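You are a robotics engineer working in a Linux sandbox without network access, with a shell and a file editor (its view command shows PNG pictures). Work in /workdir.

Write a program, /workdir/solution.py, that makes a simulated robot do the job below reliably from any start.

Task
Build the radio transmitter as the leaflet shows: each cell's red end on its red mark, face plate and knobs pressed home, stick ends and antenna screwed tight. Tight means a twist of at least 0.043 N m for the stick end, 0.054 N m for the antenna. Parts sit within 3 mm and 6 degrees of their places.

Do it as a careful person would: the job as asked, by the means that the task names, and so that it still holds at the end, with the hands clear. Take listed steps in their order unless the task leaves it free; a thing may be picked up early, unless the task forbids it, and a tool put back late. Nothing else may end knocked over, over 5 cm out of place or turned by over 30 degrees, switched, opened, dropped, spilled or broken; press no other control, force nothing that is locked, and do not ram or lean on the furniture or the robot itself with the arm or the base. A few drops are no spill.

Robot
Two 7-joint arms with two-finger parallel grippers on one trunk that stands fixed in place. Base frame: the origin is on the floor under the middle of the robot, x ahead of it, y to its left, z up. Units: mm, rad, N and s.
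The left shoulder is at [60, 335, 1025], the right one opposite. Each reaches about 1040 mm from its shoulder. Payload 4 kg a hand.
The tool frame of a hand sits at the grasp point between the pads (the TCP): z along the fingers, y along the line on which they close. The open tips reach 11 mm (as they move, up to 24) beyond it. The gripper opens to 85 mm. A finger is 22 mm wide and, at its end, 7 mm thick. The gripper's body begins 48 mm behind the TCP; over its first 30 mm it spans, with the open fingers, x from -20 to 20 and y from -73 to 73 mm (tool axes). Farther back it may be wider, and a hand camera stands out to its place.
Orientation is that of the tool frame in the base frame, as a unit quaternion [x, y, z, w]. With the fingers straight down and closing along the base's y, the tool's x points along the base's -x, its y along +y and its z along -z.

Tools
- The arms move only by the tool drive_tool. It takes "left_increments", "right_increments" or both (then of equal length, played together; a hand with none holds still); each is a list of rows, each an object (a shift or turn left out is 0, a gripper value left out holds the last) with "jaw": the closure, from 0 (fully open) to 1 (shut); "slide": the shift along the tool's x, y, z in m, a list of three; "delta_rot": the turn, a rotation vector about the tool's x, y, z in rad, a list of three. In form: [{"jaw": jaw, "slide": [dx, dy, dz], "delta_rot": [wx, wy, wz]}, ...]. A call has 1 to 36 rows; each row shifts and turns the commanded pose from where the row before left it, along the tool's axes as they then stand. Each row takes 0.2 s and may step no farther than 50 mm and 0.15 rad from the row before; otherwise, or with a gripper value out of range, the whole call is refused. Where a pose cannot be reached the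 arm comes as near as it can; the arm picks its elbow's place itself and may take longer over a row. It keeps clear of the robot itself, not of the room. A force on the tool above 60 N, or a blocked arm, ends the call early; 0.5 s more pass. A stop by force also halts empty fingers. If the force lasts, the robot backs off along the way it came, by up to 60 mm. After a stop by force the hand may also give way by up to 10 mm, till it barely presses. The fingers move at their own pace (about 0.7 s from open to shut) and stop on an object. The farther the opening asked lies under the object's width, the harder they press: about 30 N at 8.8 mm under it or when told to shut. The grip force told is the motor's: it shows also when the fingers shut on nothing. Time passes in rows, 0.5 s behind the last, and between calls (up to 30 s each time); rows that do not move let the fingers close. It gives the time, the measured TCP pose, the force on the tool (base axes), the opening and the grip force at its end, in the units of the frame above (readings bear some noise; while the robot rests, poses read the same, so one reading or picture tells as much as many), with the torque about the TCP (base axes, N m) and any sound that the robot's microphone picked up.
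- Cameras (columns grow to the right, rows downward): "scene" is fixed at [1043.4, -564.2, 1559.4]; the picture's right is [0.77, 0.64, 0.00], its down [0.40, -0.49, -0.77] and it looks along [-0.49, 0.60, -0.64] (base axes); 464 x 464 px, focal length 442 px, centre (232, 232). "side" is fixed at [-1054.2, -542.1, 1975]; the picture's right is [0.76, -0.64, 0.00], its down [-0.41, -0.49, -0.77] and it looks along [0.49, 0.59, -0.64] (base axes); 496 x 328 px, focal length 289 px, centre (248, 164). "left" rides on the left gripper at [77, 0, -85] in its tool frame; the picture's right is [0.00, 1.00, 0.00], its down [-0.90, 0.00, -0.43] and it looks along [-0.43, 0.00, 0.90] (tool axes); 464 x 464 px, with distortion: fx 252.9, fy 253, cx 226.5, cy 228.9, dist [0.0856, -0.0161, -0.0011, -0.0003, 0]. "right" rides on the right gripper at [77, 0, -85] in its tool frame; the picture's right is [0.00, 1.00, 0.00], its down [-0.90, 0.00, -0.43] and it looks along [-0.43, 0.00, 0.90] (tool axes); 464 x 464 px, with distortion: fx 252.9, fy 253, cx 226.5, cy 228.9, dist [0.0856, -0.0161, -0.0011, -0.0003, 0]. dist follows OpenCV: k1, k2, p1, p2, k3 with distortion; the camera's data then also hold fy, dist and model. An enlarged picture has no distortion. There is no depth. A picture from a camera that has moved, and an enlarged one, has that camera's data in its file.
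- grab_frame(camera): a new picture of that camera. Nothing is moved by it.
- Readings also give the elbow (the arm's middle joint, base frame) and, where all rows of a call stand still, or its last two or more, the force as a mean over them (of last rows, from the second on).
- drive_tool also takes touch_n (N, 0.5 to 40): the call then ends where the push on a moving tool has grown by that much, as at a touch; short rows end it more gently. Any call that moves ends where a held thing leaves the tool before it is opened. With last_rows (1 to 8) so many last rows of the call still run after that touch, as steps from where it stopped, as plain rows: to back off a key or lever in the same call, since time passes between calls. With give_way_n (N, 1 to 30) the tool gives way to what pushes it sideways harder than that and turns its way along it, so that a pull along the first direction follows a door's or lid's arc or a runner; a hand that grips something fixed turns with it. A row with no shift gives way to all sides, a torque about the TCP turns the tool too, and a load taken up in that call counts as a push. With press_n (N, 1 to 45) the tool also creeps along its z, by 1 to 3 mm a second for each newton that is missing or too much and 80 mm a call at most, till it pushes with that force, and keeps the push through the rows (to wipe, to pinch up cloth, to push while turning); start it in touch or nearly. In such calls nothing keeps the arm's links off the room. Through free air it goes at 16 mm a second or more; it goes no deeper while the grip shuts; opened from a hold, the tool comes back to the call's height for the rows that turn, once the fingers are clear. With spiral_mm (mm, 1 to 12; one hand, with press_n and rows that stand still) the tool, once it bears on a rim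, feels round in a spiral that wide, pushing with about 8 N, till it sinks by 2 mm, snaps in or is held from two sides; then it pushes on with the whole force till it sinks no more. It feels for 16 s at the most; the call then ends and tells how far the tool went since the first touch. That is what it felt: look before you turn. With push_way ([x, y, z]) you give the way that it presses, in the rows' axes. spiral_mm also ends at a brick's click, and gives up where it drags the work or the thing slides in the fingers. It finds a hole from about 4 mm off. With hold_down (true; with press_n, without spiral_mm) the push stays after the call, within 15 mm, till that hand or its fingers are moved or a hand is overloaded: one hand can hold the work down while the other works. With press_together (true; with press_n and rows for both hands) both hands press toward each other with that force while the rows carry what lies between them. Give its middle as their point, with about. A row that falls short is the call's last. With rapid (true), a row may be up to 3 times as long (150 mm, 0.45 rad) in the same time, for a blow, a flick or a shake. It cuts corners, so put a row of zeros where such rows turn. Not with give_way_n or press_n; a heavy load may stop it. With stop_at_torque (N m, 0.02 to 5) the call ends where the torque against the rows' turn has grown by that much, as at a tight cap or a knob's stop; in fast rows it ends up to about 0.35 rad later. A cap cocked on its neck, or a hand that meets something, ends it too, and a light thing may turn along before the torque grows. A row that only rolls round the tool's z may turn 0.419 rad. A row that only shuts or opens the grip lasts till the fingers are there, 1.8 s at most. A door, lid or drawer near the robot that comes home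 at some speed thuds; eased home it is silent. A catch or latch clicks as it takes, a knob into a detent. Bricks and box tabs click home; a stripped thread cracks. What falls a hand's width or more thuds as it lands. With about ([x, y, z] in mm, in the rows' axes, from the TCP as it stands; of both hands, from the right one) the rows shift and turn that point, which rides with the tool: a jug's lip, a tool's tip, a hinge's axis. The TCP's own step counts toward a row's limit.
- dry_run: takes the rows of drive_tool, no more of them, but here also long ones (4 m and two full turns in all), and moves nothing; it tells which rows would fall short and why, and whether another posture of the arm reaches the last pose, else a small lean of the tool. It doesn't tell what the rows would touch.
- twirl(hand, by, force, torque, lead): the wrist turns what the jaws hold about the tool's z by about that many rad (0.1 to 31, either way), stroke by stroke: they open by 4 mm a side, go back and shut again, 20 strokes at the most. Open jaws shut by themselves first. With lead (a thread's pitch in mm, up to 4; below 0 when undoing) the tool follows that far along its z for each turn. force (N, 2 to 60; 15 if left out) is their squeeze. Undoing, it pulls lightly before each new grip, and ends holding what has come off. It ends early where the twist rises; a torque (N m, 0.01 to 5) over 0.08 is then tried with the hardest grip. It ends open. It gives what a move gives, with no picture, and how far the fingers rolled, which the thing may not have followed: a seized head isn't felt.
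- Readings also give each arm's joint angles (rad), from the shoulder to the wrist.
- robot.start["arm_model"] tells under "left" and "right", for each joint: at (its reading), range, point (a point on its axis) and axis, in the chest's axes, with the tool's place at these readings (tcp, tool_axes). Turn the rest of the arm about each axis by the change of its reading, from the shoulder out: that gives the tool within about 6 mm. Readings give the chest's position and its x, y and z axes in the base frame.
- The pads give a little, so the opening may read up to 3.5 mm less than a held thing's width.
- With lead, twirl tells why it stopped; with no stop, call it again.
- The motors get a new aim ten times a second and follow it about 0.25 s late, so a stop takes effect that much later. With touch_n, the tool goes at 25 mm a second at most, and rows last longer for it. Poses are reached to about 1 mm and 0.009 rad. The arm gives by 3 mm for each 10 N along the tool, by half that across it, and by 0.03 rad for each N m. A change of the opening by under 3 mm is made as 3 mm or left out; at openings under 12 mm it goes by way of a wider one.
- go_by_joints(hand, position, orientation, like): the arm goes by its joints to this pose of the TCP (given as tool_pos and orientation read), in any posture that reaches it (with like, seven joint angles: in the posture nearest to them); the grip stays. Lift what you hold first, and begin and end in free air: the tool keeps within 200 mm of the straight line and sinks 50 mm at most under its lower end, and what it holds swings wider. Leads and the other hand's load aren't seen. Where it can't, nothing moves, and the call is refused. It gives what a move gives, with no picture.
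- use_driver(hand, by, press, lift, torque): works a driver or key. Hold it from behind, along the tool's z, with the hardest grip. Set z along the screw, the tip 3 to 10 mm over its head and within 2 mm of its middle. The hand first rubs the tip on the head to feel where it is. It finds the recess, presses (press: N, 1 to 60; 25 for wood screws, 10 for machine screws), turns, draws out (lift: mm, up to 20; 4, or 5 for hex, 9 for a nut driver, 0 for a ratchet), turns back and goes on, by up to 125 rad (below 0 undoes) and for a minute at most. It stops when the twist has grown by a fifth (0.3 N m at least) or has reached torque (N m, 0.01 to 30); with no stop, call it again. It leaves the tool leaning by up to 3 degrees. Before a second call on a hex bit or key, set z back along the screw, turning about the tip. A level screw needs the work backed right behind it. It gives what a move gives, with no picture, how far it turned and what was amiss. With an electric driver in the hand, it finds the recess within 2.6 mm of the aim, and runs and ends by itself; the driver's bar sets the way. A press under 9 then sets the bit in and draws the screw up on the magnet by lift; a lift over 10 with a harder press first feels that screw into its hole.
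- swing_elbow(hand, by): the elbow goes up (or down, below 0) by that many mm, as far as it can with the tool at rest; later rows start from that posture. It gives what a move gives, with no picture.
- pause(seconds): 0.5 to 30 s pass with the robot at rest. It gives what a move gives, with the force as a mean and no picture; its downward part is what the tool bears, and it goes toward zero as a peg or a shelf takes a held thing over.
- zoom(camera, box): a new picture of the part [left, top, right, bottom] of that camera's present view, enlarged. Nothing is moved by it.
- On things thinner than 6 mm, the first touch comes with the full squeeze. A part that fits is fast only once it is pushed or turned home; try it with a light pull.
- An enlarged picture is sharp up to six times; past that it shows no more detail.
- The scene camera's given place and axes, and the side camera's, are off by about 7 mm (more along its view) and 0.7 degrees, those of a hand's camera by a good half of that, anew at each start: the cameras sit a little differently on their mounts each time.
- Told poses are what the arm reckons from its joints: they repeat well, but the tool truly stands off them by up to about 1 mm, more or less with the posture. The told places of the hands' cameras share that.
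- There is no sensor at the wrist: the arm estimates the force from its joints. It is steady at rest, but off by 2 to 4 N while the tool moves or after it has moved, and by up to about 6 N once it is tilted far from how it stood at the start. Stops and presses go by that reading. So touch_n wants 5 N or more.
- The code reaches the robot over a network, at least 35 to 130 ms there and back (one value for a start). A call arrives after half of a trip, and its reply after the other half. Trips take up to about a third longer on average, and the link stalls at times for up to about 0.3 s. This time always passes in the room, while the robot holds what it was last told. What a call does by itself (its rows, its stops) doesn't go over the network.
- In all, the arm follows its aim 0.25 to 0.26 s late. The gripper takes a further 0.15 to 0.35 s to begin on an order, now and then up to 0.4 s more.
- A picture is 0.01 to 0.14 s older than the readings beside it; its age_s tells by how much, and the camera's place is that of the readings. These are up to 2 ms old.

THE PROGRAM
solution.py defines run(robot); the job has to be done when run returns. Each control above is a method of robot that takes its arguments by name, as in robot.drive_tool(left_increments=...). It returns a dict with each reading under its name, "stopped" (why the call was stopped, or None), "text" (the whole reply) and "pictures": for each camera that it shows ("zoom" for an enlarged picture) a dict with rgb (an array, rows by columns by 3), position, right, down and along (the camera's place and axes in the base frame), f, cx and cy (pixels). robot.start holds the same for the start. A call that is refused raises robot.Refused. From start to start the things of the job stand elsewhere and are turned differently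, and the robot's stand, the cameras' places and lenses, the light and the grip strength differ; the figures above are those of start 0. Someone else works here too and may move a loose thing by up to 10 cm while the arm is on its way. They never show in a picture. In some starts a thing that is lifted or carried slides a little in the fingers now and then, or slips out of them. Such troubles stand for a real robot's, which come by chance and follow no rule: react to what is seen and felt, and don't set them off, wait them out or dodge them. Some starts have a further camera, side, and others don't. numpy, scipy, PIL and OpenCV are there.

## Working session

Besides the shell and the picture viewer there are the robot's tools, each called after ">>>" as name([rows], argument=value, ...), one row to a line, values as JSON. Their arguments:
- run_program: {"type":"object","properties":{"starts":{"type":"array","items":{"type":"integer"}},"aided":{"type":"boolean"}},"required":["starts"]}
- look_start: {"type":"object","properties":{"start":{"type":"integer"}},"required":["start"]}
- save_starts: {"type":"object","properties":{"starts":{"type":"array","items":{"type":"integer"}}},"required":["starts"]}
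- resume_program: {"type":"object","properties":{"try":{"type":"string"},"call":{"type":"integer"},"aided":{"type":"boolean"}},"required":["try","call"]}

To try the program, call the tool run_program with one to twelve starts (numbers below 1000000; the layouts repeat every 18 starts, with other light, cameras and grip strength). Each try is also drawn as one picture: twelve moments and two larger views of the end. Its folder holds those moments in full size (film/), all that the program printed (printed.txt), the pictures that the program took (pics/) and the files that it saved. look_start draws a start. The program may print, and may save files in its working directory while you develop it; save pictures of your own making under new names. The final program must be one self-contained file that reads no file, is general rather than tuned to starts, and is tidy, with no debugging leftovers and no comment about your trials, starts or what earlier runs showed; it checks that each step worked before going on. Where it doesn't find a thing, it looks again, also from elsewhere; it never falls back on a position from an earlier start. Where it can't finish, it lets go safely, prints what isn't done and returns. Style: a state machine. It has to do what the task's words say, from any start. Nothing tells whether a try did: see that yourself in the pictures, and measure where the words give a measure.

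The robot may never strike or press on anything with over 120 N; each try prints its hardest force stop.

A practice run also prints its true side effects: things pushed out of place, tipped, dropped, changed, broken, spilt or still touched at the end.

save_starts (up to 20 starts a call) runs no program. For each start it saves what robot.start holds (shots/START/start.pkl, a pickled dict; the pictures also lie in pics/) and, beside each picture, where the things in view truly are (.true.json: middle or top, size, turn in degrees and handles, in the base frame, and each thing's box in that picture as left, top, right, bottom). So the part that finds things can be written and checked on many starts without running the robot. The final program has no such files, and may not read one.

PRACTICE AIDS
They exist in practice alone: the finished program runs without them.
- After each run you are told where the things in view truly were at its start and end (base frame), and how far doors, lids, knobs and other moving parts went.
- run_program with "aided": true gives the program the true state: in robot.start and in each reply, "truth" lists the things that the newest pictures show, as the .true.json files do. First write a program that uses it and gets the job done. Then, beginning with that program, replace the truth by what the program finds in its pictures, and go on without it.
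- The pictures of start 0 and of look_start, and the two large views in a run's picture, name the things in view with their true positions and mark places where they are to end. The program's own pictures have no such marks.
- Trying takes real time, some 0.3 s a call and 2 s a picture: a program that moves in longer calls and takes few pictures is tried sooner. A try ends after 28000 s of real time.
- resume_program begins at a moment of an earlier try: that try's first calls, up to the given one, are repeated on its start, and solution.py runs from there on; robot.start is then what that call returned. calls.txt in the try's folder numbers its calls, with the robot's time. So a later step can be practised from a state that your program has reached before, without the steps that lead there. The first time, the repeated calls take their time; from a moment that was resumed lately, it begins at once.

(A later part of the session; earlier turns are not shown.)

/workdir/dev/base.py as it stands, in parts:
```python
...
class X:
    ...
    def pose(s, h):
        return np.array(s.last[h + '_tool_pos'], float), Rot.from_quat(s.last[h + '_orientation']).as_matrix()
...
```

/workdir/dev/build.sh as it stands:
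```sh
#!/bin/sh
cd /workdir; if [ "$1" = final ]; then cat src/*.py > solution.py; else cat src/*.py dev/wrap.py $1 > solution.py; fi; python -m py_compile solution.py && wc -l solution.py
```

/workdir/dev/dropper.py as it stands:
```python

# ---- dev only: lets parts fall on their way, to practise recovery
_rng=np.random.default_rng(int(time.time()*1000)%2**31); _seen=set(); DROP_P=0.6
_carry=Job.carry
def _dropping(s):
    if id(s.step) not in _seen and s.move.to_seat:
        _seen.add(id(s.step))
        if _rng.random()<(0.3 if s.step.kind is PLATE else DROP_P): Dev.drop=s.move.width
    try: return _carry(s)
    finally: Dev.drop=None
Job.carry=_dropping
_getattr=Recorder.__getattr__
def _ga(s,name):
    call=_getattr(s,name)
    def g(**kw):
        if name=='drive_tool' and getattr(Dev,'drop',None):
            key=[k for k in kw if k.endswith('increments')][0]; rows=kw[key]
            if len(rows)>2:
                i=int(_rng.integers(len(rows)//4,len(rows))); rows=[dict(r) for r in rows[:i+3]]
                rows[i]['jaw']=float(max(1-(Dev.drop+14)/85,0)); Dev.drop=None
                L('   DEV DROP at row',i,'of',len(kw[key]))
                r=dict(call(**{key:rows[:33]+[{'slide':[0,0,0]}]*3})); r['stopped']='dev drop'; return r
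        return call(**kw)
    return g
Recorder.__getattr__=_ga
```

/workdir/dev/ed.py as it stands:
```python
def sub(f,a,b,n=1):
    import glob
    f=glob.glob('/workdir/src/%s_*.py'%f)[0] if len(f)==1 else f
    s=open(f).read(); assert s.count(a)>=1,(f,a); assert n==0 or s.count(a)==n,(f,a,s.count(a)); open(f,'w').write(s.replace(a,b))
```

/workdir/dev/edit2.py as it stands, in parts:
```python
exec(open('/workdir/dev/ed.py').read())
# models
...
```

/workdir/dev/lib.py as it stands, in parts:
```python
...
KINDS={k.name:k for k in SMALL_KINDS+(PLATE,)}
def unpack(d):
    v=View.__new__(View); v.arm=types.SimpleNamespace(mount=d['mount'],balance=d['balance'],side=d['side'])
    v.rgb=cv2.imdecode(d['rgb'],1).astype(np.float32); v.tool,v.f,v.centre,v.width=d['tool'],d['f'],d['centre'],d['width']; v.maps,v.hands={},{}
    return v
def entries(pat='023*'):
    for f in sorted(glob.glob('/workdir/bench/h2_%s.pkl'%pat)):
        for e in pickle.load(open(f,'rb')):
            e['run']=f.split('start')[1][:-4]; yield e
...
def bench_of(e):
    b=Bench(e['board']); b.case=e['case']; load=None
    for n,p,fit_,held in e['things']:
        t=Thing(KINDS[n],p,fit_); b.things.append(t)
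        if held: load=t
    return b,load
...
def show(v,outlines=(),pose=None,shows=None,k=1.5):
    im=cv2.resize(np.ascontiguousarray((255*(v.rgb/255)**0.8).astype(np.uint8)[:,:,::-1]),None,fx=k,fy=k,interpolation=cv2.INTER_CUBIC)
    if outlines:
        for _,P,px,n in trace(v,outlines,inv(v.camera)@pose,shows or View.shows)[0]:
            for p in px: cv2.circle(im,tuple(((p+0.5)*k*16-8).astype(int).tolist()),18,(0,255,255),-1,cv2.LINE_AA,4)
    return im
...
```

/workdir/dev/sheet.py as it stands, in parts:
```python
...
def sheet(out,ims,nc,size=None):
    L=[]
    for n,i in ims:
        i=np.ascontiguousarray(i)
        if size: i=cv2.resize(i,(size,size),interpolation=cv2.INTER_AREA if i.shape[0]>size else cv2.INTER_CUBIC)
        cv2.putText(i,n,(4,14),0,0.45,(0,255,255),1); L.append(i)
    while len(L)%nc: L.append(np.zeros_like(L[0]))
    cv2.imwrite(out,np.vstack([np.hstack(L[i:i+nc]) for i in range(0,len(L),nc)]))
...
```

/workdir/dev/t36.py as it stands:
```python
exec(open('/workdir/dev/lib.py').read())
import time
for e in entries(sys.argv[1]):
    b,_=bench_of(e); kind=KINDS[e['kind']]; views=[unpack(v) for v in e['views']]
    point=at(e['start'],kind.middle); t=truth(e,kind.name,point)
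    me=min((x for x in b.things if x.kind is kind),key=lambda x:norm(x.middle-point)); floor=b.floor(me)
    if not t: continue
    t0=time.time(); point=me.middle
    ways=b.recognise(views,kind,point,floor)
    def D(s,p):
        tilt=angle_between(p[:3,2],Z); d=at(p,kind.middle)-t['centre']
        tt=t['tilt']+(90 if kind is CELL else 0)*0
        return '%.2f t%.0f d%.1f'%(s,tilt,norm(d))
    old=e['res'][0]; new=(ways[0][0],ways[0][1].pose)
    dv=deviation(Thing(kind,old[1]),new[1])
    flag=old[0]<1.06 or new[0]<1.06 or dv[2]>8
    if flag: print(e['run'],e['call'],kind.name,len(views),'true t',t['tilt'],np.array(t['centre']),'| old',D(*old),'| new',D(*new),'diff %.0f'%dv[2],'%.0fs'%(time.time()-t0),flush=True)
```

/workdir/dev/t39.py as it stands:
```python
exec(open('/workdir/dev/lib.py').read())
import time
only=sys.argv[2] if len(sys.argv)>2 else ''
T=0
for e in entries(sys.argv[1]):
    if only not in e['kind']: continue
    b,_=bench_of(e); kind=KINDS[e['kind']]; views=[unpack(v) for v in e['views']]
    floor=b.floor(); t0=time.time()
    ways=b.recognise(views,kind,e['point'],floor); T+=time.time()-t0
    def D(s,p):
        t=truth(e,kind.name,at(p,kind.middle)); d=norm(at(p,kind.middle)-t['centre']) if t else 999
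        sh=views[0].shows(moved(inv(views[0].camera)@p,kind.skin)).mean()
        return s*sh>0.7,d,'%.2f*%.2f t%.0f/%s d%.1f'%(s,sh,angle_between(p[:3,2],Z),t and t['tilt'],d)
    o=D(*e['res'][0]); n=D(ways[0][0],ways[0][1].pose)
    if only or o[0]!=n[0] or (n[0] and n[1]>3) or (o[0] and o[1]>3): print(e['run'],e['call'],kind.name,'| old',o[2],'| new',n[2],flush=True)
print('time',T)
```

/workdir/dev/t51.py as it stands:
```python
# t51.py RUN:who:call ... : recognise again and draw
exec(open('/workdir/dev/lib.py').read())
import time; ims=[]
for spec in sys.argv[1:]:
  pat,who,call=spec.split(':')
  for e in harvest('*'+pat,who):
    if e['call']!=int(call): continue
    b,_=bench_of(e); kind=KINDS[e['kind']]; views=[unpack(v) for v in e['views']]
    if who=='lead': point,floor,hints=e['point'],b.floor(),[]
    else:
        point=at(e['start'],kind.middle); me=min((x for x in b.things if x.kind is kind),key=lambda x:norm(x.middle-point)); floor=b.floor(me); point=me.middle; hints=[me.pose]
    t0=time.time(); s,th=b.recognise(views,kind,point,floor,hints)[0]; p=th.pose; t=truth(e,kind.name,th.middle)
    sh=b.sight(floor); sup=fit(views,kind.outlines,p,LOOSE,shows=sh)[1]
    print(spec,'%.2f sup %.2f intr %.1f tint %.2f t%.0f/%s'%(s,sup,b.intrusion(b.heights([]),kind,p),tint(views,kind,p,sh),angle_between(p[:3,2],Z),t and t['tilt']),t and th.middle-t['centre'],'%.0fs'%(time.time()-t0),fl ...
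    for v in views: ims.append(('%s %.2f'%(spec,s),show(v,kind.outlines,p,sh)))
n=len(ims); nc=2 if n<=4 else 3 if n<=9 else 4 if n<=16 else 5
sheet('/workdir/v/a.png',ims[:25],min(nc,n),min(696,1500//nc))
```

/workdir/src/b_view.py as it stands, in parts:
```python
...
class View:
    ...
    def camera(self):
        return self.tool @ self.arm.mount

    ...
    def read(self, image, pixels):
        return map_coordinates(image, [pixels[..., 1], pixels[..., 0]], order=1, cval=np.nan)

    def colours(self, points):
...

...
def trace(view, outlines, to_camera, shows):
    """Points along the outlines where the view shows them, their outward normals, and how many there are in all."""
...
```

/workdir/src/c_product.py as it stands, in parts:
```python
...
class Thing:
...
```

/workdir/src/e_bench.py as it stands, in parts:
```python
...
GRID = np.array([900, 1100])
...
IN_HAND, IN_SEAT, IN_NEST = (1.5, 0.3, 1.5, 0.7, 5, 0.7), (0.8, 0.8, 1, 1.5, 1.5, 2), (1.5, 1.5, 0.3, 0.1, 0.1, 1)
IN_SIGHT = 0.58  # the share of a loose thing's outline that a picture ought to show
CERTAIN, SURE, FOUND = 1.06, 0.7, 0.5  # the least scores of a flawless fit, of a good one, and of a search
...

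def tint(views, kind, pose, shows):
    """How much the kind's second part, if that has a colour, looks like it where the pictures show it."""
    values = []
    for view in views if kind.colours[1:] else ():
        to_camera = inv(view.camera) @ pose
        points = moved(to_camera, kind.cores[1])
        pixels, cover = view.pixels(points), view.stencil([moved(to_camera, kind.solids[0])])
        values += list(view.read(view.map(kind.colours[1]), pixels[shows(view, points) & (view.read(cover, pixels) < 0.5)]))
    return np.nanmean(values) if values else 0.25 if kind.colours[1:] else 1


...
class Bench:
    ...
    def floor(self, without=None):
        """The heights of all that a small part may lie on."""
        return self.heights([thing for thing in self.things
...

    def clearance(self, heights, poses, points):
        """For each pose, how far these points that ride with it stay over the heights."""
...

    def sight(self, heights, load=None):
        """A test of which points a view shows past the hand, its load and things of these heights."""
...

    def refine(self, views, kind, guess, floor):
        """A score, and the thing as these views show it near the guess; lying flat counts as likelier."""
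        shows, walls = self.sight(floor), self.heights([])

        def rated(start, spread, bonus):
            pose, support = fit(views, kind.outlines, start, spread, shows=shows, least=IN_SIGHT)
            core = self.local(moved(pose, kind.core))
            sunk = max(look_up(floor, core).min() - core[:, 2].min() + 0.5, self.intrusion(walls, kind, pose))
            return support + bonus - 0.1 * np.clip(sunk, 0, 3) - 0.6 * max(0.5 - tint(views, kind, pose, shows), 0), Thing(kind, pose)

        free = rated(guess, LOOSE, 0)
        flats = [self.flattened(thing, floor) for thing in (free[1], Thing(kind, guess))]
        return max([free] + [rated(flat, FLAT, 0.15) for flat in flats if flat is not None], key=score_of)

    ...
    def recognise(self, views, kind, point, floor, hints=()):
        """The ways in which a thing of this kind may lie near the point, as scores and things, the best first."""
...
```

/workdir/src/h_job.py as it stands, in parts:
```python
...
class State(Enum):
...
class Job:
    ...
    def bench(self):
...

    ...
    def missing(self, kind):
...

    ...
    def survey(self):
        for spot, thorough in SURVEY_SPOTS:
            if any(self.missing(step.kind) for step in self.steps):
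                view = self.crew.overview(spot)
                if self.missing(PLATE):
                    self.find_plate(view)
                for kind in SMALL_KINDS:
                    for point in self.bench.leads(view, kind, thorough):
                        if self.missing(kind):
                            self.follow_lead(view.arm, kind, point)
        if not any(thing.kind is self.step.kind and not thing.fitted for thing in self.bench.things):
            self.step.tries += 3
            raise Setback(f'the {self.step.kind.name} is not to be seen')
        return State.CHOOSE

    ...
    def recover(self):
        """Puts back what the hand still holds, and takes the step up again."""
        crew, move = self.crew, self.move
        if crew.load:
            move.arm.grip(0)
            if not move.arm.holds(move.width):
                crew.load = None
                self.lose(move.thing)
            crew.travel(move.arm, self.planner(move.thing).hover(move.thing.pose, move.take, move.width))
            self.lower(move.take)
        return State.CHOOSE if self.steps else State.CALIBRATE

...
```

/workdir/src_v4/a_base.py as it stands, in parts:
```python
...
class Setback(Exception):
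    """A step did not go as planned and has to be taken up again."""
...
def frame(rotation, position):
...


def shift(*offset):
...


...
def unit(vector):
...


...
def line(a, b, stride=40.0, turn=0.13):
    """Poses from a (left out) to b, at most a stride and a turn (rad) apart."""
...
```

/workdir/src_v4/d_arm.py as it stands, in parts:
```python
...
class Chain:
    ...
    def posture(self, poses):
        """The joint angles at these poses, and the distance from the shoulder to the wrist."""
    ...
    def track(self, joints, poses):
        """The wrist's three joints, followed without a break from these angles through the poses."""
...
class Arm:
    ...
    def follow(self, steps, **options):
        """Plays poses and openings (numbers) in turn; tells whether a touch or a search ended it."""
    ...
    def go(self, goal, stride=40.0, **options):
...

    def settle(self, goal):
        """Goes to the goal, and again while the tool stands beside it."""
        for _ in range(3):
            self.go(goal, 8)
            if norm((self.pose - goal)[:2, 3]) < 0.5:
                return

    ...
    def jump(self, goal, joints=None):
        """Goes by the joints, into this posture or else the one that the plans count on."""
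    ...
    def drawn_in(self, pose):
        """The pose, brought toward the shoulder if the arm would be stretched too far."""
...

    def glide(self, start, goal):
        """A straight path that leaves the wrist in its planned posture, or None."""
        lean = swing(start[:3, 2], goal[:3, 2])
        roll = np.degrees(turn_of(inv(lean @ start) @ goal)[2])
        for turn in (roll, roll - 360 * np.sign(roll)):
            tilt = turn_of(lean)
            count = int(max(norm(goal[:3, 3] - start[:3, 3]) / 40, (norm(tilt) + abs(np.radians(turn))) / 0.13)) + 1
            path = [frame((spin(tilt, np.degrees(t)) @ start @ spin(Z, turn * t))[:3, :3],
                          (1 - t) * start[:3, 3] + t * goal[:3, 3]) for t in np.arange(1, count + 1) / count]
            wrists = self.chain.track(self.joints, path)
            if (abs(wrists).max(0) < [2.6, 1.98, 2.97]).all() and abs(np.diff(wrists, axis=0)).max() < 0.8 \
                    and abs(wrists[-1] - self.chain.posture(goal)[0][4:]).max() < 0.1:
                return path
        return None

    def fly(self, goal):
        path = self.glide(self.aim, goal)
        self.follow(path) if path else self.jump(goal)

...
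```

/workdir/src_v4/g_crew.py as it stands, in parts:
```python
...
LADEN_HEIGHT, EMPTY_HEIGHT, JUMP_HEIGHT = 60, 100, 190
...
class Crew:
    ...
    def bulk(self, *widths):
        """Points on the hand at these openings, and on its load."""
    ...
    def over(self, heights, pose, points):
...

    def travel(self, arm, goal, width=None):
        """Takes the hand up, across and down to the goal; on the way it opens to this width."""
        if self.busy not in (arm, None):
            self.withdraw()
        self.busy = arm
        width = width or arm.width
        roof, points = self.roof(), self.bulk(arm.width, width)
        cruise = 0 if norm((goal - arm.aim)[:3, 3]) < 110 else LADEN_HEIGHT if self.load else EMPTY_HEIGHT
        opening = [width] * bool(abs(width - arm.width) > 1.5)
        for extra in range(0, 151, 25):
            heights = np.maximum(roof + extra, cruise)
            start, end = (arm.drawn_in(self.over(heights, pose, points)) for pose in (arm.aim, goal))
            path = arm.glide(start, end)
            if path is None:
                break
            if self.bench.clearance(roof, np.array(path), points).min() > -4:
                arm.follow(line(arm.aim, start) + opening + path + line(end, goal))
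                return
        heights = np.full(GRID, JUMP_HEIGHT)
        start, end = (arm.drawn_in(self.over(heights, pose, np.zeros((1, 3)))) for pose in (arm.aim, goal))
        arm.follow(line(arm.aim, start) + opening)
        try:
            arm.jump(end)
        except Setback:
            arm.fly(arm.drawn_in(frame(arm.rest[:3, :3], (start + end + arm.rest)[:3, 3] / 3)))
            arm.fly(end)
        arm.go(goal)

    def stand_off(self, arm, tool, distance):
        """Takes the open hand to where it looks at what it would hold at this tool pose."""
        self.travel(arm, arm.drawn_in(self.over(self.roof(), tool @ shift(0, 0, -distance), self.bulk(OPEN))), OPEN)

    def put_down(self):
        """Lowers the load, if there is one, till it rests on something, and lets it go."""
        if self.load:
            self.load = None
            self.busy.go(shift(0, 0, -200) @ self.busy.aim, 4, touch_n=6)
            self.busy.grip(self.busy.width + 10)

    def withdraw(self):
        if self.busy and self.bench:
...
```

```bash
cd /workdir; python - <<'EOF'
exec(open('/workdir/dev/ed.py').read())
s=open('/workdir/src/g_crew.py').read()
a=s.index('    def travel('); b=s.index('    def stand_off(')
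s=s[:a]+'''    def travel(self, arm, goal, width=None):
        """Takes the hand up, across and down to the goal; on the way it opens to this width."""
        if self.busy not in (arm, None):
            self.withdraw()
        self.busy = arm
        width = width or arm.width
        roof, points = self.roof(), self.bulk(arm.width, width)
        cruise = 0 if norm((goal - arm.aim)[:3, 3]) < 110 else LADEN_HEIGHT if self.load else EMPTY_HEIGHT
        opening = [width] * bool(abs(width - arm.width) > 1.5)
        for extra in range(0, 151, 25):
            heights = np.maximum(roof + extra, cruise)
            start, end = (arm.drawn_in(self.over(heights, pose, points)) for pose in (arm.aim, goal))
            path = arm.glide(start, end, goal)
            if path is None:
                break
            if self.bench.clearance(roof, np.array(path), points).min() > -4:
                arm.follow(line(arm.aim, start) + opening + path)
                self.descend(goal)
                if arm.in_posture():
                    return
                break
        heights = np.full(GRID, JUMP_HEIGHT)
        start, end = (arm.drawn_in(self.over(heights, pose, np.zeros((1, 3)))) for pose in (arm.aim, goal))
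        arm.follow(line(arm.aim, start) + opening)
        try:
            arm.jump(end, arm.chain.posture(goal)[0])
        except Setback:
            arm.fly(arm.drawn_in(frame(arm.rest[:3, :3], (start + end + arm.rest)[:3, 3] / 3)))
            arm.fly(end)
        self.descend(goal)

    def descend(self, goal):
        """Comes down to the goal; by feel where it may meet something that is not known."""
        arm = self.busy
        safe = self.over(np.full(GRID, LADEN_HEIGHT), goal, self.bulk(arm.width))
        if arm.pose[2, 3] > safe[2, 3] + 10:
            arm.go(safe)
        if norm((goal - arm.aim)[:3, 3]) > 1.5:
            arm.feel_to(goal)

'''+s[b:]
open('/workdir/src/g_crew.py','w').write(s)
sub('d','''    def settle(self, goal):
        """Goes to the goal, and again while the tool stands beside it."""
        for _ in range(3):
            self.go(goal, 8)
''','''    def feel_to(self, goal):
        """Goes gently to a goal that ought to be free, and backs off if something is in the way."""
        if self.go(goal, 15, touch_n=12):
            self.go(shift(0, 0, 30) @ self.aim)
            raise Setback(f'something is in the way of the {self.side} hand')

    def settle(self, goal):
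        """Goes to the goal, and again while the tool stands beside it."""
        for _ in range(3):
            self.feel_to(goal)
''')
sub('d','''    def glide(self, start, goal):
        """A straight path that leaves the wrist in its planned posture, or None."""
''','''    def in_posture(self):
        """Whether the wrist is bent and turned about as the plans count on."""
        return abs(self.joints - self.chain.posture(self.pose)[0])[4:].max() < 2

    def glide(self, start, goal, beyond):
        """A straight path from which the wrist comes to its planned posture beyond the goal, or None."""
''')
sub('d',"wrists = self.chain.track(self.joints, path)","wrists = self.chain.track(self.joints, path + line(goal, beyond))")
sub('d',"abs(wrists[-1] - self.chain.posture(goal)[0][4:])","abs(wrists[-1] - self.chain.posture(beyond)[0][4:])")
sub('d',"self.glide(self.aim, goal)","self.glide(self.aim, goal, goal)")
sub('h',"        if not any(thing.kind is self.step.kind and not thing.fitted for thing in self.bench.things):","        if self.missing(self.step.kind) and all(thing.fitted for thing in self.bench.things if thing.kind is self.step.kind):")
sub('h',"        return State.CHOOSE if self.steps else State.CALIBRATE","        return State.SURVEY if self.steps else State.CALIBRATE")
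sub('e','''            return support + bonus - 0.1 * np.clip(sunk, 0, 3) - 0.6 * max(0.5 - tint(views, kind, pose, shows), 0), Thing(kind, pose)
''','''            thing = Thing(kind, pose)
            doubt = 0.1 * np.clip(sunk, 0, 3) + 0.6 * max(0.5 - tint(views, thing, shows), 0) + 0.4 * self.echoes(views, thing)
            return support + bonus - doubt, thing
''')
sub('e','''def tint(views, kind, pose, shows):
    """How much the kind's second part, if that has a colour, looks like it where the pictures show it."""
    values = []
    for view in views if kind.colours[1:] else ():
        to_camera = inv(view.camera) @ pose
''','''def tint(views, thing, shows):
    """How much the thing's second part, if that has a colour, looks like it where the pictures show it."""
    kind, values = thing.kind, []
    for view in views if kind.colours[1:] else ():
        to_camera = inv(view.camera) @ thing.pose
''')
sub('e','''    def refine(self, views''','''    def echoes(self, views, thing):
        """Whether the views show a fitted thing of its kind just where this one is thought to be."""
        rays = unit(np.array([thing.middle - view.camera[:3, 3] for view in views]))
        return any(other.fitted and other.kind is thing.kind and norm(np.cross(other.middle - thing.middle, rays), axis=1).max() < 9
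                   for other in self.things)

    def refine(self, views''')
sub('/workdir/dev/t51.py',"tint(views,kind,p,sh)","tint(views,th,sh)")
EOF
cat v/o1.txt | tail -n +12; python dev/t51.py start97:lead:321 start97:inspect:325 start97:inspect:391 start92:inspect:193
```

```text
93 85 stick gimbal 2 true t 14 [835.   2. 773.] | old 0.96 t14 d0.9 | new 0.98 t14 d0.9 diff 0 5s
93 164 stick end 2 true t 87 [573. -95. 759.] | old 1.05 t87 d0.5 | new 1.05 t87 d0.5 diff 0 1s
93 236 cell 2 true t 10 [689. -95. 761.] | old 1.07 t90 d0.9 | new 1.03 t90 d0.9 diff 0 2s
93 240 display module 2 true t 0 [ 706. -130.  765.] | old 0.99 t0 d0.5 | new 0.99 t0 d0.5 diff 0 3s
93 277 display module 2 true t 0 [561. 172. 765.] | old 0.94 t0 d0.6 | new 0.94 t0 d0.6 diff 0 4s
93 304 face plate 2 true t 0 [710. 250. 774.] | old 1.00 t0 d1.3 | new 1.00 t0 d1.3 diff 0 2s
94 127 radio module 2 true t 30 [715.  46. 771.] | old 0.97 t31 d0.9 | new 0.97 t31 d0.9 diff 0 2s
94 235 stick gimbal 2 true t 90 [688. -88. 773.] | old 0.85 t90 d0.6 | new 1.06 t90 d0.6 diff 0 2s
94 406 display module 2 true t 0 [562. 250. 765.] | old 1.05 t0 d0.4 | new 1.05 t0 d0.4 diff 0 2s
start97:lead:321 0.47 sup 0.86 intr -11.6 tint 0.95 t85/11 [-0.24 -4.33  9.88] 1s
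start97:inspect:325 0.48 sup 0.75 intr -12.2 tint 0.44 t90/11 [ 0.88 -5.58 17.65] 4s
start97:inspect:391 0.98 sup 0.99 intr -5.4 tint 0.97 t71/35 [0.39 1.14 1.68] 3s
start92:inspect:193 0.85 sup 0.89 intr -0.1 tint 0.97 t92/90 [ 1.34 -0.78 -1.11] 10s
```

```bash
cd /workdir; ls bench | grep h2_l; pkill -f t36.py; (timeout 500 python dev/t39.py 'l024_start5*' > v/o2.txt 2>&1 &); timeout 500 python dev/t39.py 'l024_start6*'; sleep 5; cat v/o2.txt
```

```text
h2_l024_start54.pkl
h2_l024_start55.pkl
h2_l024_start56.pkl
h2_l024_start57.pkl
h2_l024_start58.pkl
h2_l024_start61.pkl
h2_l024_start62.pkl
h2_l024_start65.pkl
h2_l024_start66.pkl
h2_l024_start68.pkl
h2_l024_start69.pkl
h2_l024_start71.pkl
61 53 antenna | old 1.08*0.80 t0/0 d9.9 | new 1.10*0.74 t0/0 d1.1
61 499 antenna | old 1.07*0.85 t0/0 d9.9 | new 1.11*0.75 t0/0 d0.9
62 50 stick gimbal | old 0.67*0.49 t105/0 d3.0 | new 1.14*0.63 t0/0 d1.1
62 58 stick end | old 1.00*1.00 t37/87 d3.2 | new 0.94*1.00 t37/87 d3.4
65 37 stick gimbal | old 0.71*1.00 t85/19 d4.8 | new 0.94*1.00 t19/19 d1.9
66 44 stick end | old 1.15*0.91 t180/180 d1.5 | new 0.75*0.82 t87/180 d7.3
66 56 antenna | old 1.09*0.86 t0/0 d11.3 | new 1.11*0.79 t0/0 d1.1
66 740 antenna | old 1.11*0.89 t0/0 d11.5 | new 1.10*0.80 t0/0 d1.2
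68 58 antenna | old 1.03*0.96 t0/0 d10.7 | new 1.14*0.86 t0/0 d0.7
68 296 stick end | old 0.15*1.00 t0/87 d32.7 | new 1.15*1.00 t87/87 d0.7
68 311 antenna | old 1.07*0.95 t0/0 d10.9 | new 1.15*0.86 t0/0 d0.8
68 471 antenna | old 1.04*0.95 t0/0 d10.8 | new 1.13*0.89 t0/0 d0.8
69 41 trim knob | old 1.02*1.00 t0/0 d13.0 | new 1.04*1.00 t0/0 d13.0
69 44 trim knob | old 1.06*1.00 t0/0 d11.8 | new 1.14*1.00 t0/0 d0.7
69 56 antenna | old 1.08*0.82 t0/0 d10.5 | new 1.12*0.74 t0/0 d0.2
69 58 trim knob | old 0.99*1.00 t90/0 d16.3 | new 1.14*0.96 t0/0 d0.6
69 194 trim knob | old 1.05*1.00 t0/0 d12.9 | new 1.14*1.00 t0/0 d1.2
69 198 trim knob | old 1.06*1.00 t0/0 d11.8 | new 1.14*1.00 t0/0 d0.6
69 205 antenna | old 1.09*0.85 t0/0 d10.1 | new 1.11*0.75 t0/0 d0.6
69 206 trim knob | old 1.02*1.00 t90/0 d16.2 | new 1.15*0.96 t0/0 d0.6
69 214 trim knob | old 1.02*1.00 t90/0 d16.2 | new 1.14*1.00 t0/0 d0.6
69 219 trim knob | old 1.08*1.00 t0/0 d12.6 | new 1.09*1.00 t0/0 d12.6
69 356 trim knob | old 1.03*1.00 t0/0 d13.1 | new 1.04*1.00 t0/0 d13.1
69 359 trim knob | old 1.03*1.00 t0/0 d11.8 | new 1.14*1.00 t0/0 d0.8
69 365 antenna | old 1.07*0.86 t0/0 d10.5 | new 1.12*0.76 t0/0 d0.4
69 366 trim knob | old 1.01*1.00 t90/0 d16.3 | new 1.15*1.00 t0/0 d0.6
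69 433 trim knob | old 1.03*1.00 t0/0 d13.0 | new 1.04*1.00 t0/0 d13.0
69 436 trim knob | old 1.10*1.00 t0/0 d11.7 | new 1.14*1.00 t0/0 d1.0
69 442 antenna | old 1.07*0.83 t0/0 d10.4 | new 1.11*0.74 t0/0 d0.4
time 189.32604575157166
54 52 cell | old 0.93*0.84 t90/10 d0.8 | new 0.73*0.81 t90/10 d0.9
54 60 antenna | old 1.07*0.93 t0/0 d10.1 | new 1.10*0.85 t0/0 d0.9
54 173 antenna | old 1.04*0.93 t0/0 d10.2 | new 1.09*0.85 t0/0 d0.8
55 38 stick end | old 1.15*0.61 t87/86 d1.4 | new 0.89*0.61 t87/86 d1.5
55 59 antenna | old 1.11*0.90 t0/0 d10.5 | new 1.14*0.82 t0/0 d0.7
56 64 antenna | old 0.70*1.00 t90/0 d201.3 | new 0.67*1.00 t90/0 d216.2
56 81 cell | old 0.73*1.00 t90/10 d258.5 | new 0.20*1.00 t90/10 d259.0
```

```bash
cd /workdir; sed -i 's/^IN_SIGHT = 0.58/IN_SIGHT = 0.5/' src/e_bench.py; python - <<'EOF'
exec(open('/workdir/dev/lib.py').read())
ims=[]
for pat,call in (('l024_start66',44),('l024_start55',38),('l024_start54',52),('l024_start62',58)):
  for e in entries(pat):
    if e['call']!=call: continue
    b,_=bench_of(e); kind=KINDS[e['kind']]; views=[unpack(v) for v in e['views']]; floor=b.floor(); sh=b.sight(floor)
    s,t=b.recognise(views,kind,e['point'],floor)[0]; o=e['res'][0][1]
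    tr,n=trace(views[0],kind.outlines,inv(views[0].camera)@o,sh)
    print(call,'%.2f'%s,'old refit %.2f'%b.refine(views,kind,o,floor)[0],sum(len(q[1]) for q in tr),n)
    ims+=[('new',show(views[0],kind.outlines,t.pose,sh)),('old',show(views[0],kind.outlines,o,sh))]
sheet('/workdir/v/a.png',ims,4,350)
EOF
```

```text
44 0.85 old refit 0.88 49 137
38 0.98 old refit 0.99 56 133
52 0.83 old refit 0.83 59 130
58 0.94 old refit 0.86 83 125
```

View /workdir/v/a.png

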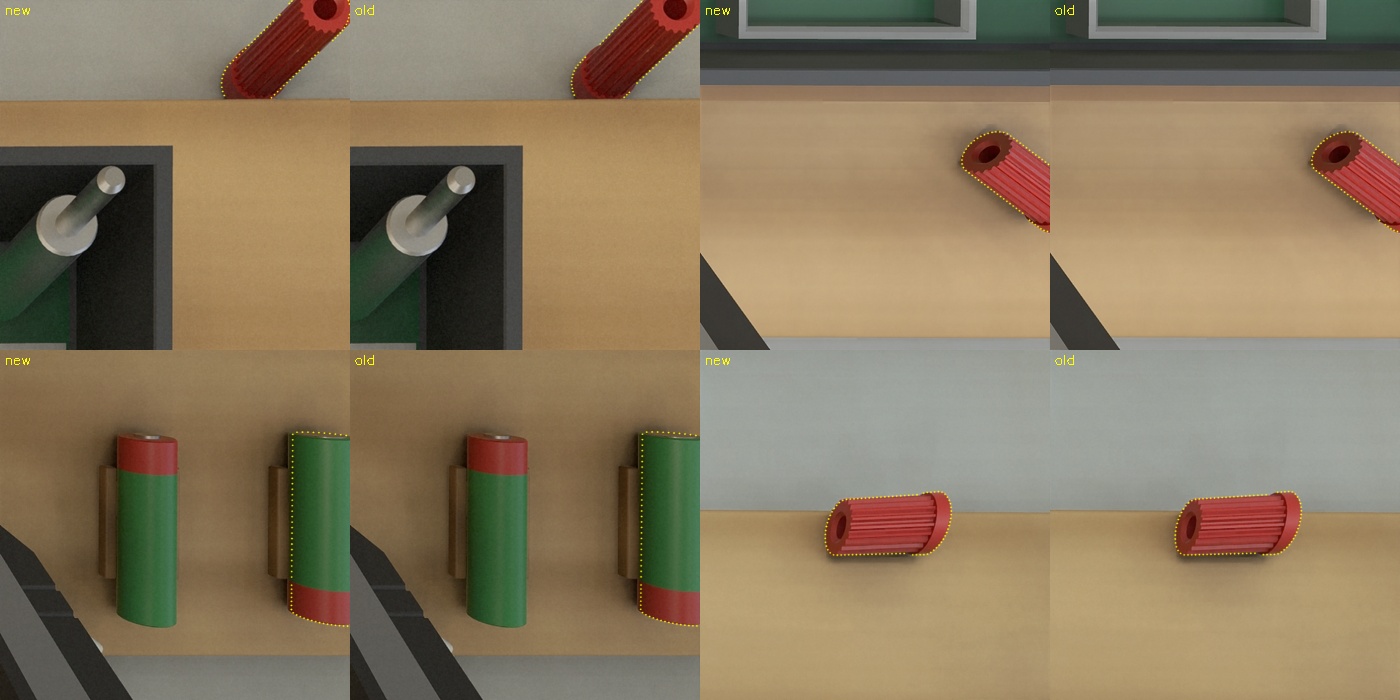

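```bash
cd /workdir; dev/build.sh dev/dropper.py
```

```text
2110 solution.py
```

>>> run_program(starts=[100,101,102,103,104,105], aided=true)

```text
start 100: the program ran to its end; ended at 2924 s after 1461 calls; force stops 0; side effects: none; picture: runs/028_start100/film.png
truly, at the start (base frame, mm): stick gimbal middle [558.0, -59.0, 778.0], turned 172.0 degrees; stick gimbal middle [781.0, -140.0, 778.0], turned 110.0 degrees; radio module middle [636.0, -123.0, 762.0], turned 88.0 degrees; display module middle [700.0, -115.0, 765.0], turned -93.0 degrees; round cell middle [570.0, -154.0, 761.0], turned 0.0 degrees; round cell middle [570.0, -216.0, 761.0], turned -180.0 degrees; stick end middle [856.0, -29.0, 747.0], turned 47.0 degrees; stick end middle [652.0, -203.0, 759.0], turned -146.0 degrees; trim knob middle [510.0, 351.0, 748.0], turned -128.0 degrees; trim knob middle [698.0, -64.0, 760.0], turned -142.0 degrees; face plate middle [710.0, 250.0, 774.0], turned -90.0 degrees; menu knob middle [531.0, 168.0, 760.0], turned -43.0 degrees; antenna middle [780.0, -227.0, 796.0], turned -90.0 degrees; gear grease jar middle [590.0, 420.0, 769.0], turned -90.0 degrees; transmitter building board middle [665.0, 45.0, 752.0], turned -90.0 degrees; transmitter case middle [685.0, 45.0, 775.0], turned -90.0 degrees
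truly, at the end (base frame, mm): stick gimbal middle [716.0, 91.0, 782.0], turned 180.0 degrees; stick gimbal middle [715.0, -3.0, 782.0], turned 179.0 degrees; radio module middle [716.0, 44.0, 766.0], turned -90.0 degrees; display module middle [620.0, 49.0, 769.0], turned -90.0 degrees; round cell middle [664.0, 85.0, 771.0], turned -90.0 degrees; round cell middle [665.0, 5.0, 771.0], turned -91.0 degrees; stick end middle [716.0, 91.0, 811.0], turned -64.0 degrees; stick end middle [715.0, -3.0, 811.0], turned -178.0 degrees; trim knob middle [758.0, -18.0, 797.0], turned -37.0 degrees; trim knob middle [759.0, 106.0, 797.0], turned 1.0 degrees; face plate middle [686.0, 44.0, 795.0], turned -90.0 degrees; menu knob middle [621.0, -17.0, 797.0], turned -154.0 degrees; antenna middle [760.0, 44.0, 832.0], turned -86.0 degrees; gear grease jar middle [590.0, 420.0, 769.0], turned -90.0 degrees; folded teal t-shirt middle [638.0, -385.0, 771.0], turned -89.0 degrees; canopy polish bottle middle [665.0, 420.0, 789.0], turned -90.0 degrees
carry: the right arm dev drop
recover: the radio module is not where it was
carry: the left arm dev drop
recover: the stick gimbal is not where it was
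pick: the left arm stopped in row 5 (left hand): the held thing left the tool; the commanded pose is now the measured one
recover: the stick gimbal is not where it was
carry: the right arm dev drop
recover: the stick gimbal is not where it was
carry: the left arm dev drop
recover: the cell is not where it was
pick: the right arm stopped in row 4 (right hand): the held thing left the tool; the commanded pose is now the measured one
recover: the cell is not where it was
carry: the right arm dev drop
recover: the display module is not where it was
inspect: the display module is not where it was
carry: the left arm dev drop
recover: the stick end is not where it was
carry: the right arm stopped in row 4 (right hand): the held thing left the tool; the commanded pose is now the measured one
recover: the stick end is not where it was
carry: the right arm dev drop
recover: the stick end is not where it was
carry: the left arm dev drop
recover: the menu knob is not where it was
carry: the right arm dev drop
recover: the trim knob is not where it was
inspect: the trim knob is not where it was
carry: the left arm dev drop
recover: the trim knob is not where it was
screw: the antenna is not between the fingers
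inspect: the antenna is not where it was
The transmitter is built.

start 101: the program ran to its end; ended at 1910 s after 922 calls; force stops 0; side effects: none; picture: runs/028_start101/film.png
truly, at the start (base frame, mm): stick gimbal middle [839.0, 60.0, 772.0], turned 16.0 degrees; stick gimbal middle [765.0, -170.0, 778.0], turned -94.0 degrees; radio module middle [718.0, -118.0, 762.0], turned 95.0 degrees; display module middle [700.0, -160.0, 765.0], turned 176.0 degrees; round cell middle [570.0, -154.0, 761.0], turned 0.0 degrees; round cell middle [570.0, -216.0, 761.0], turned -180.0 degrees; stick end middle [540.0, -39.0, 759.0], turned -38.0 degrees; stick end middle [605.0, -120.0, 759.0], turned -124.0 degrees; trim knob middle [535.0, 318.0, 760.0], turned -173.0 degrees; trim knob middle [557.0, 283.0, 760.0], turned 158.0 degrees; face plate middle [710.0, 250.0, 774.0], turned -90.0 degrees; menu knob middle [557.0, 81.0, 760.0], turned 52.0 degrees; antenna middle [780.0, -227.0, 796.0], turned -90.0 degrees; gear grease jar middle [590.0, 420.0, 769.0], turned -90.0 degrees; canopy polish bottle middle [665.0, 420.0, 789.0], turned -90.0 degrees; transmitter building board middle [665.0, 45.0, 752.0], turned -90.0 degrees
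truly, at the end (base frame, mm): stick gimbal middle [715.0, 91.0, 782.0], turned -91.0 degrees; stick gimbal middle [714.0, -2.0, 782.0], turned -2.0 degrees; radio module middle [715.0, 45.0, 766.0], turned 89.0 degrees; display module middle [620.0, 51.0, 769.0], turned 89.0 degrees; round cell middle [665.0, 85.0, 771.0], turned -91.0 degrees; round cell middle [663.0, 6.0, 771.0], turned -91.0 degrees; stick end middle [715.0, 91.0, 811.0], turned -134.0 degrees; stick end middle [714.0, -2.0, 811.0], turned 173.0 degrees; trim knob middle [757.0, -18.0, 797.0], turned 56.0 degrees; trim knob middle [759.0, 106.0, 797.0], turned 127.0 degrees; face plate middle [685.0, 45.0, 795.0], turned -91.0 degrees; menu knob middle [620.0, -16.0, 797.0], turned -147.0 degrees; antenna middle [759.0, 44.0, 832.0], turned -10.0 degrees; gear grease jar middle [590.0, 420.0, 769.0], turned -90.0 degrees; folded teal t-shirt middle [638.0, -385.0, 771.0], turned -89.0 degrees; canopy polish bottle middle [665.0, 420.0, 789.0], turned -90.0 degrees
carry: the right arm dev drop
recover: the radio module is not where it was
carry: a move was refused: it found no way there; nothing moved
carry: the right arm dev drop
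recover: the display module is not where it was
carry: the left arm dev drop
recover: the face plate is not where it was
carry: the left arm dev drop
recover: the stick end is not where it was
carry: the left arm dev drop
recover: the trim knob is not where it was
carry: the left arm dev drop
recover: the trim knob is not where it was
The transmitter is built.

start 102: the program ran to its end; ended at 1343 s after 766 calls; force stops 0; side effects: none; picture: runs/028_start102/film.png
truly, at the start (base frame, mm): stick gimbal middle [522.0, -43.0, 778.0], turned 109.0 degrees; stick gimbal middle [782.0, -265.0, 778.0], turned 56.0 degrees; radio module middle [705.0, -320.0, 762.0], turned -6.0 degrees; display module middle [696.0, -256.0, 765.0], turned 170.0 degrees; round cell middle [570.0, -254.0, 761.0], turned 0.0 degrees; round cell middle [570.0, -316.0, 761.0], turned -180.0 degrees; stick end middle [822.0, -191.0, 752.0], turned -126.0 degrees; stick end middle [633.0, -346.0, 759.0], turned -35.0 degrees; trim knob middle [558.0, 265.0, 748.0], turned -2.0 degrees; trim knob middle [533.0, -155.0, 760.0], turned 46.0 degrees; face plate middle [710.0, 150.0, 774.0], turned -90.0 degrees; menu knob middle [666.0, -171.0, 760.0], turned 103.0 degrees; antenna middle [780.0, -327.0, 796.0], turned -90.0 degrees; folded teal t-shirt middle [638.0, -485.0, 771.0], turned -89.0 degrees; gear grease jar middle [590.0, 320.0, 769.0], turned -90.0 degrees; folded teal t-shirt middle [647.0, -492.0, 750.0], turned -91.0 degrees
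truly, at the end (base frame, mm): stick gimbal middle [716.0, -8.0, 782.0], turned 88.0 degrees; stick gimbal middle [715.0, -102.0, 782.0], turned 179.0 degrees; radio module middle [715.0, -56.0, 766.0], turned 89.0 degrees; display module middle [621.0, -49.0, 769.0], turned -91.0 degrees; round cell middle [664.0, -14.0, 771.0], turned -90.0 degrees; round cell middle [664.0, -94.0, 771.0], turned -91.0 degrees; stick end middle [716.0, -8.0, 811.0], turned 117.0 degrees; trim knob middle [558.0, 265.0, 748.0], turned -2.0 degrees; trim knob middle [533.0, -155.0, 760.0], turned 46.0 degrees; face plate middle [685.0, -55.0, 795.0], turned -91.0 degrees; menu knob middle [666.0, -171.0, 760.0], turned 103.0 degrees; antenna middle [780.0, -327.0, 796.0], turned -90.0 degrees; gear grease jar middle [590.0, 320.0, 769.0], turned -90.0 degrees; canopy polish bottle middle [665.0, 320.0, 789.0], turned -90.0 degrees; folded teal t-shirt middle [638.0, -485.0, 771.0], turned -89.0 degrees; folded teal t-shirt middle [647.0, -492.0, 750.0], turned -91.0 degrees
carry: the right arm dev drop
recover: the cell is not where it was
pick: the display module is not where it was
carry: the right arm dev drop
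recover: the stick end is not where it was
survey: the stick end is not to be seen
survey: the stick end is not to be seen
survey: the stick end is not to be seen
survey: the stick end is not to be seen
Not fitted: stick end, menu knob, trim knob, trim knob, antenna

start 103: the program ran to its end; ended at 1863 s after 866 calls; force stops 0; side effects: none; picture: runs/028_start103/film.png
truly, at the start (base frame, mm): stick gimbal middle [835.0, -126.0, 773.0], turned -142.0 degrees; stick gimbal middle [765.0, -220.0, 778.0], turned -94.0 degrees; radio module middle [668.0, -261.0, 762.0], turned -87.0 degrees; display module middle [700.0, -165.0, 765.0], turned -93.0 degrees; round cell middle [570.0, -204.0, 761.0], turned 0.0 degrees; round cell middle [570.0, -266.0, 761.0], turned -180.0 degrees; stick end middle [549.0, 114.0, 759.0], turned -21.0 degrees; stick end middle [651.0, -217.0, 759.0], turned 139.0 degrees; trim knob middle [494.0, 262.0, 748.0], turned 89.0 degrees; trim knob middle [503.0, 202.0, 748.0], turned 92.0 degrees; face plate middle [710.0, 200.0, 774.0], turned -90.0 degrees; menu knob middle [560.0, -107.0, 760.0], turned 157.0 degrees; antenna middle [780.0, -277.0, 796.0], turned -90.0 degrees; folded teal t-shirt middle [638.0, -435.0, 771.0], turned -89.0 degrees; folded teal t-shirt middle [647.0, -442.0, 750.0], turned -91.0 degrees; transmitter case middle [685.0, -5.0, 775.0], turned -90.0 degrees
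truly, at the end (base frame, mm): stick gimbal middle [716.0, 42.0, 782.0], turned -90.0 degrees; stick gimbal middle [715.0, -52.0, 782.0], turned 89.0 degrees; radio module middle [716.0, -5.0, 766.0], turned -90.0 degrees; display module middle [621.0, 1.0, 769.0], turned 90.0 degrees; round cell middle [665.0, 35.0, 771.0], turned -90.0 degrees; round cell middle [665.0, -44.0, 771.0], turned -90.0 degrees; stick end middle [716.0, 42.0, 811.0], turned 119.0 degrees; stick end middle [715.0, -52.0, 811.0], turned -126.0 degrees; trim knob middle [758.0, -67.0, 797.0], turned 14.0 degrees; trim knob middle [759.0, 57.0, 797.0], turned -138.0 degrees; face plate middle [685.0, -5.0, 795.0], turned -90.0 degrees; menu knob middle [621.0, -66.0, 797.0], turned -169.0 degrees; antenna middle [759.0, -5.0, 832.0], turned -57.0 degrees; gear grease jar middle [590.0, 370.0, 769.0], turned -90.0 degrees; folded teal t-shirt middle [638.0, -435.0, 771.0], turned -89.0 degrees; canopy polish bottle middle [665.0, 370.0, 789.0], turned -90.0 degrees
carry: the right arm dev drop
recover: the stick gimbal is not where it was
carry: the right arm dev drop
recover: the cell is not where it was
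pick: the right arm stopped in row 3 (right hand): the held thing left the tool; the commanded pose is now the measured one
recover: the cell is not where it was
carry: the right arm dev drop
recover: the cell is not where it was
carry: the right arm dev drop
recover: the display module is not where it was
carry: the right arm dev drop
recover: the antenna is not where it was
The transmitter is built.

start 104: the program ran to its end; ended at 2092 s after 946 calls; force stops 0; side effects: none; picture: runs/028_start104/film.png
truly, at the start (base frame, mm): stick gimbal middle [550.0, -74.0, 778.0], turned -57.0 degrees; stick gimbal middle [643.0, -244.0, 778.0], turned -92.0 degrees; radio module middle [705.0, -270.0, 762.0], turned -6.0 degrees; display module middle [700.0, -165.0, 765.0], turned -93.0 degrees; round cell middle [570.0, -204.0, 761.0], turned 0.0 degrees; round cell middle [570.0, -266.0, 761.0], turned -180.0 degrees; stick end middle [537.0, 150.0, 759.0], turned -146.0 degrees; stick end middle [806.0, -174.0, 759.0], turned 52.0 degrees; trim knob middle [529.0, 236.0, 760.0], turned 139.0 degrees; trim knob middle [588.0, 112.0, 760.0], turned -91.0 degrees; face plate middle [710.0, 200.0, 774.0], turned -90.0 degrees; menu knob middle [530.0, 10.0, 760.0], turned 140.0 degrees; antenna middle [780.0, -277.0, 796.0], turned -90.0 degrees; gear grease jar middle [590.0, 370.0, 769.0], turned -90.0 degrees; canopy polish bottle middle [665.0, 370.0, 789.0], turned -90.0 degrees; transmitter building board middle [665.0, -5.0, 752.0], turned -90.0 degrees
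truly, at the end (base frame, mm): stick gimbal middle [715.0, 42.0, 782.0], turned 89.0 degrees; stick gimbal middle [715.0, -52.0, 782.0], turned 0.0 degrees; radio module middle [715.0, -6.0, 766.0], turned 89.0 degrees; display module middle [620.0, 1.0, 769.0], turned -90.0 degrees; round cell middle [665.0, 35.0, 771.0], turned -91.0 degrees; round cell middle [664.0, -45.0, 771.0], turned -91.0 degrees; stick end middle [715.0, 42.0, 811.0], turned -127.0 degrees; stick end middle [715.0, -52.0, 811.0], turned 104.0 degrees; trim knob middle [758.0, -68.0, 797.0], turned -170.0 degrees; trim knob middle [759.0, 56.0, 797.0], turned 3.0 degrees; face plate middle [685.0, -5.0, 795.0], turned -91.0 degrees; menu knob middle [621.0, -67.0, 797.0], turned 96.0 degrees; antenna middle [759.0, -6.0, 832.0], turned 0.0 degrees; gear grease jar middle [590.0, 370.0, 769.0], turned -90.0 degrees; folded teal t-shirt middle [638.0, -435.0, 771.0], turned -89.0 degrees; canopy polish bottle middle [665.0, 370.0, 789.0], turned -90.0 degrees
carry: the right arm dev drop
recover: the stick gimbal is not where it was
carry: the right arm dev drop
recover: the cell is not where it was
carry: the left arm dev drop
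recover: the stick end is not where it was
carry: the right arm dev drop
recover: the stick end is not where it was
carry: the right arm dev drop
recover: the menu knob is not where it was
carry: the left arm dev drop
recover: the trim knob is not where it was
carry: the right arm dev drop
recover: the antenna is not where it was
The transmitter is built.

start 105: the program ran to its end; ended at 2401 s after 1133 calls; force stops 0; side effects: none; picture: runs/028_start105/film.png
truly, at the start (base frame, mm): stick gimbal middle [838.0, 21.0, 772.0], turned -106.0 degrees; stick gimbal middle [765.0, -170.0, 778.0], turned -94.0 degrees; radio module middle [704.0, -197.0, 762.0], turned -3.0 degrees; display module middle [700.0, -137.0, 765.0], turned -27.0 degrees; round cell middle [570.0, -154.0, 761.0], turned 0.0 degrees; round cell middle [570.0, -216.0, 761.0], turned -180.0 degrees; stick end middle [594.0, 159.0, 759.0], turned 127.0 degrees; stick end middle [643.0, -192.0, 759.0], turned 180.0 degrees; trim knob middle [550.0, 297.0, 760.0], turned 33.0 degrees; trim knob middle [521.0, 169.0, 760.0], turned -61.0 degrees; face plate middle [710.0, 250.0, 774.0], turned -90.0 degrees; menu knob middle [545.0, 224.0, 760.0], turned -111.0 degrees; antenna middle [780.0, -227.0, 796.0], turned -90.0 degrees; folded teal t-shirt middle [638.0, -385.0, 771.0], turned -89.0 degrees; gear grease jar middle [590.0, 420.0, 769.0], turned -90.0 degrees; folded teal t-shirt middle [647.0, -392.0, 750.0], turned -91.0 degrees
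truly, at the end (base frame, mm): stick gimbal middle [715.0, 92.0, 782.0], turned 179.0 degrees; stick gimbal middle [714.0, -2.0, 782.0], turned 179.0 degrees; radio module middle [715.0, 45.0, 766.0], turned 89.0 degrees; display module middle [620.0, 51.0, 769.0], turned -90.0 degrees; round cell middle [665.0, 86.0, 771.0], turned -91.0 degrees; round cell middle [664.0, 6.0, 771.0], turned -91.0 degrees; stick end middle [715.0, 92.0, 811.0], turned -99.0 degrees; stick end middle [714.0, -2.0, 811.0], turned 8.0 degrees; trim knob middle [757.0, -18.0, 797.0], turned 121.0 degrees; trim knob middle [759.0, 106.0, 797.0], turned -74.0 degrees; face plate middle [685.0, 45.0, 795.0], turned -91.0 degrees; menu knob middle [620.0, -16.0, 797.0], turned 72.0 degrees; antenna middle [759.0, 44.0, 832.0], turned -20.0 degrees; gear grease jar middle [590.0, 420.0, 769.0], turned -90.0 degrees; folded teal t-shirt middle [638.0, -385.0, 771.0], turned -89.0 degrees; canopy polish bottle middle [665.0, 420.0, 789.0], turned -90.0 degrees
carry: the right arm dev drop
recover: the radio module is not where it was
pick: the stick gimbal is not where it was
pick: the right arm stopped in row 5 (right hand): the held thing left the tool; the commanded pose is now the measured one
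recover: the stick gimbal is not where it was
carry: the right arm dev drop
recover: the stick gimbal is not where it was
inspect: the stick gimbal is not where it was
carry: the right arm dev drop
recover: the cell is not where it was
carry: the left arm dev drop
recover: the stick end is not where it was
carry: the right arm dev drop
recover: the stick end is not where it was
carry: the left arm dev drop
recover: the menu knob is not where it was
pick: a move was refused: it found no way there; nothing moved
carry: the left arm dev drop
recover: the trim knob is not where it was
carry: the left arm dev drop
recover: the trim knob is not where it was
The transmitter is built.
```

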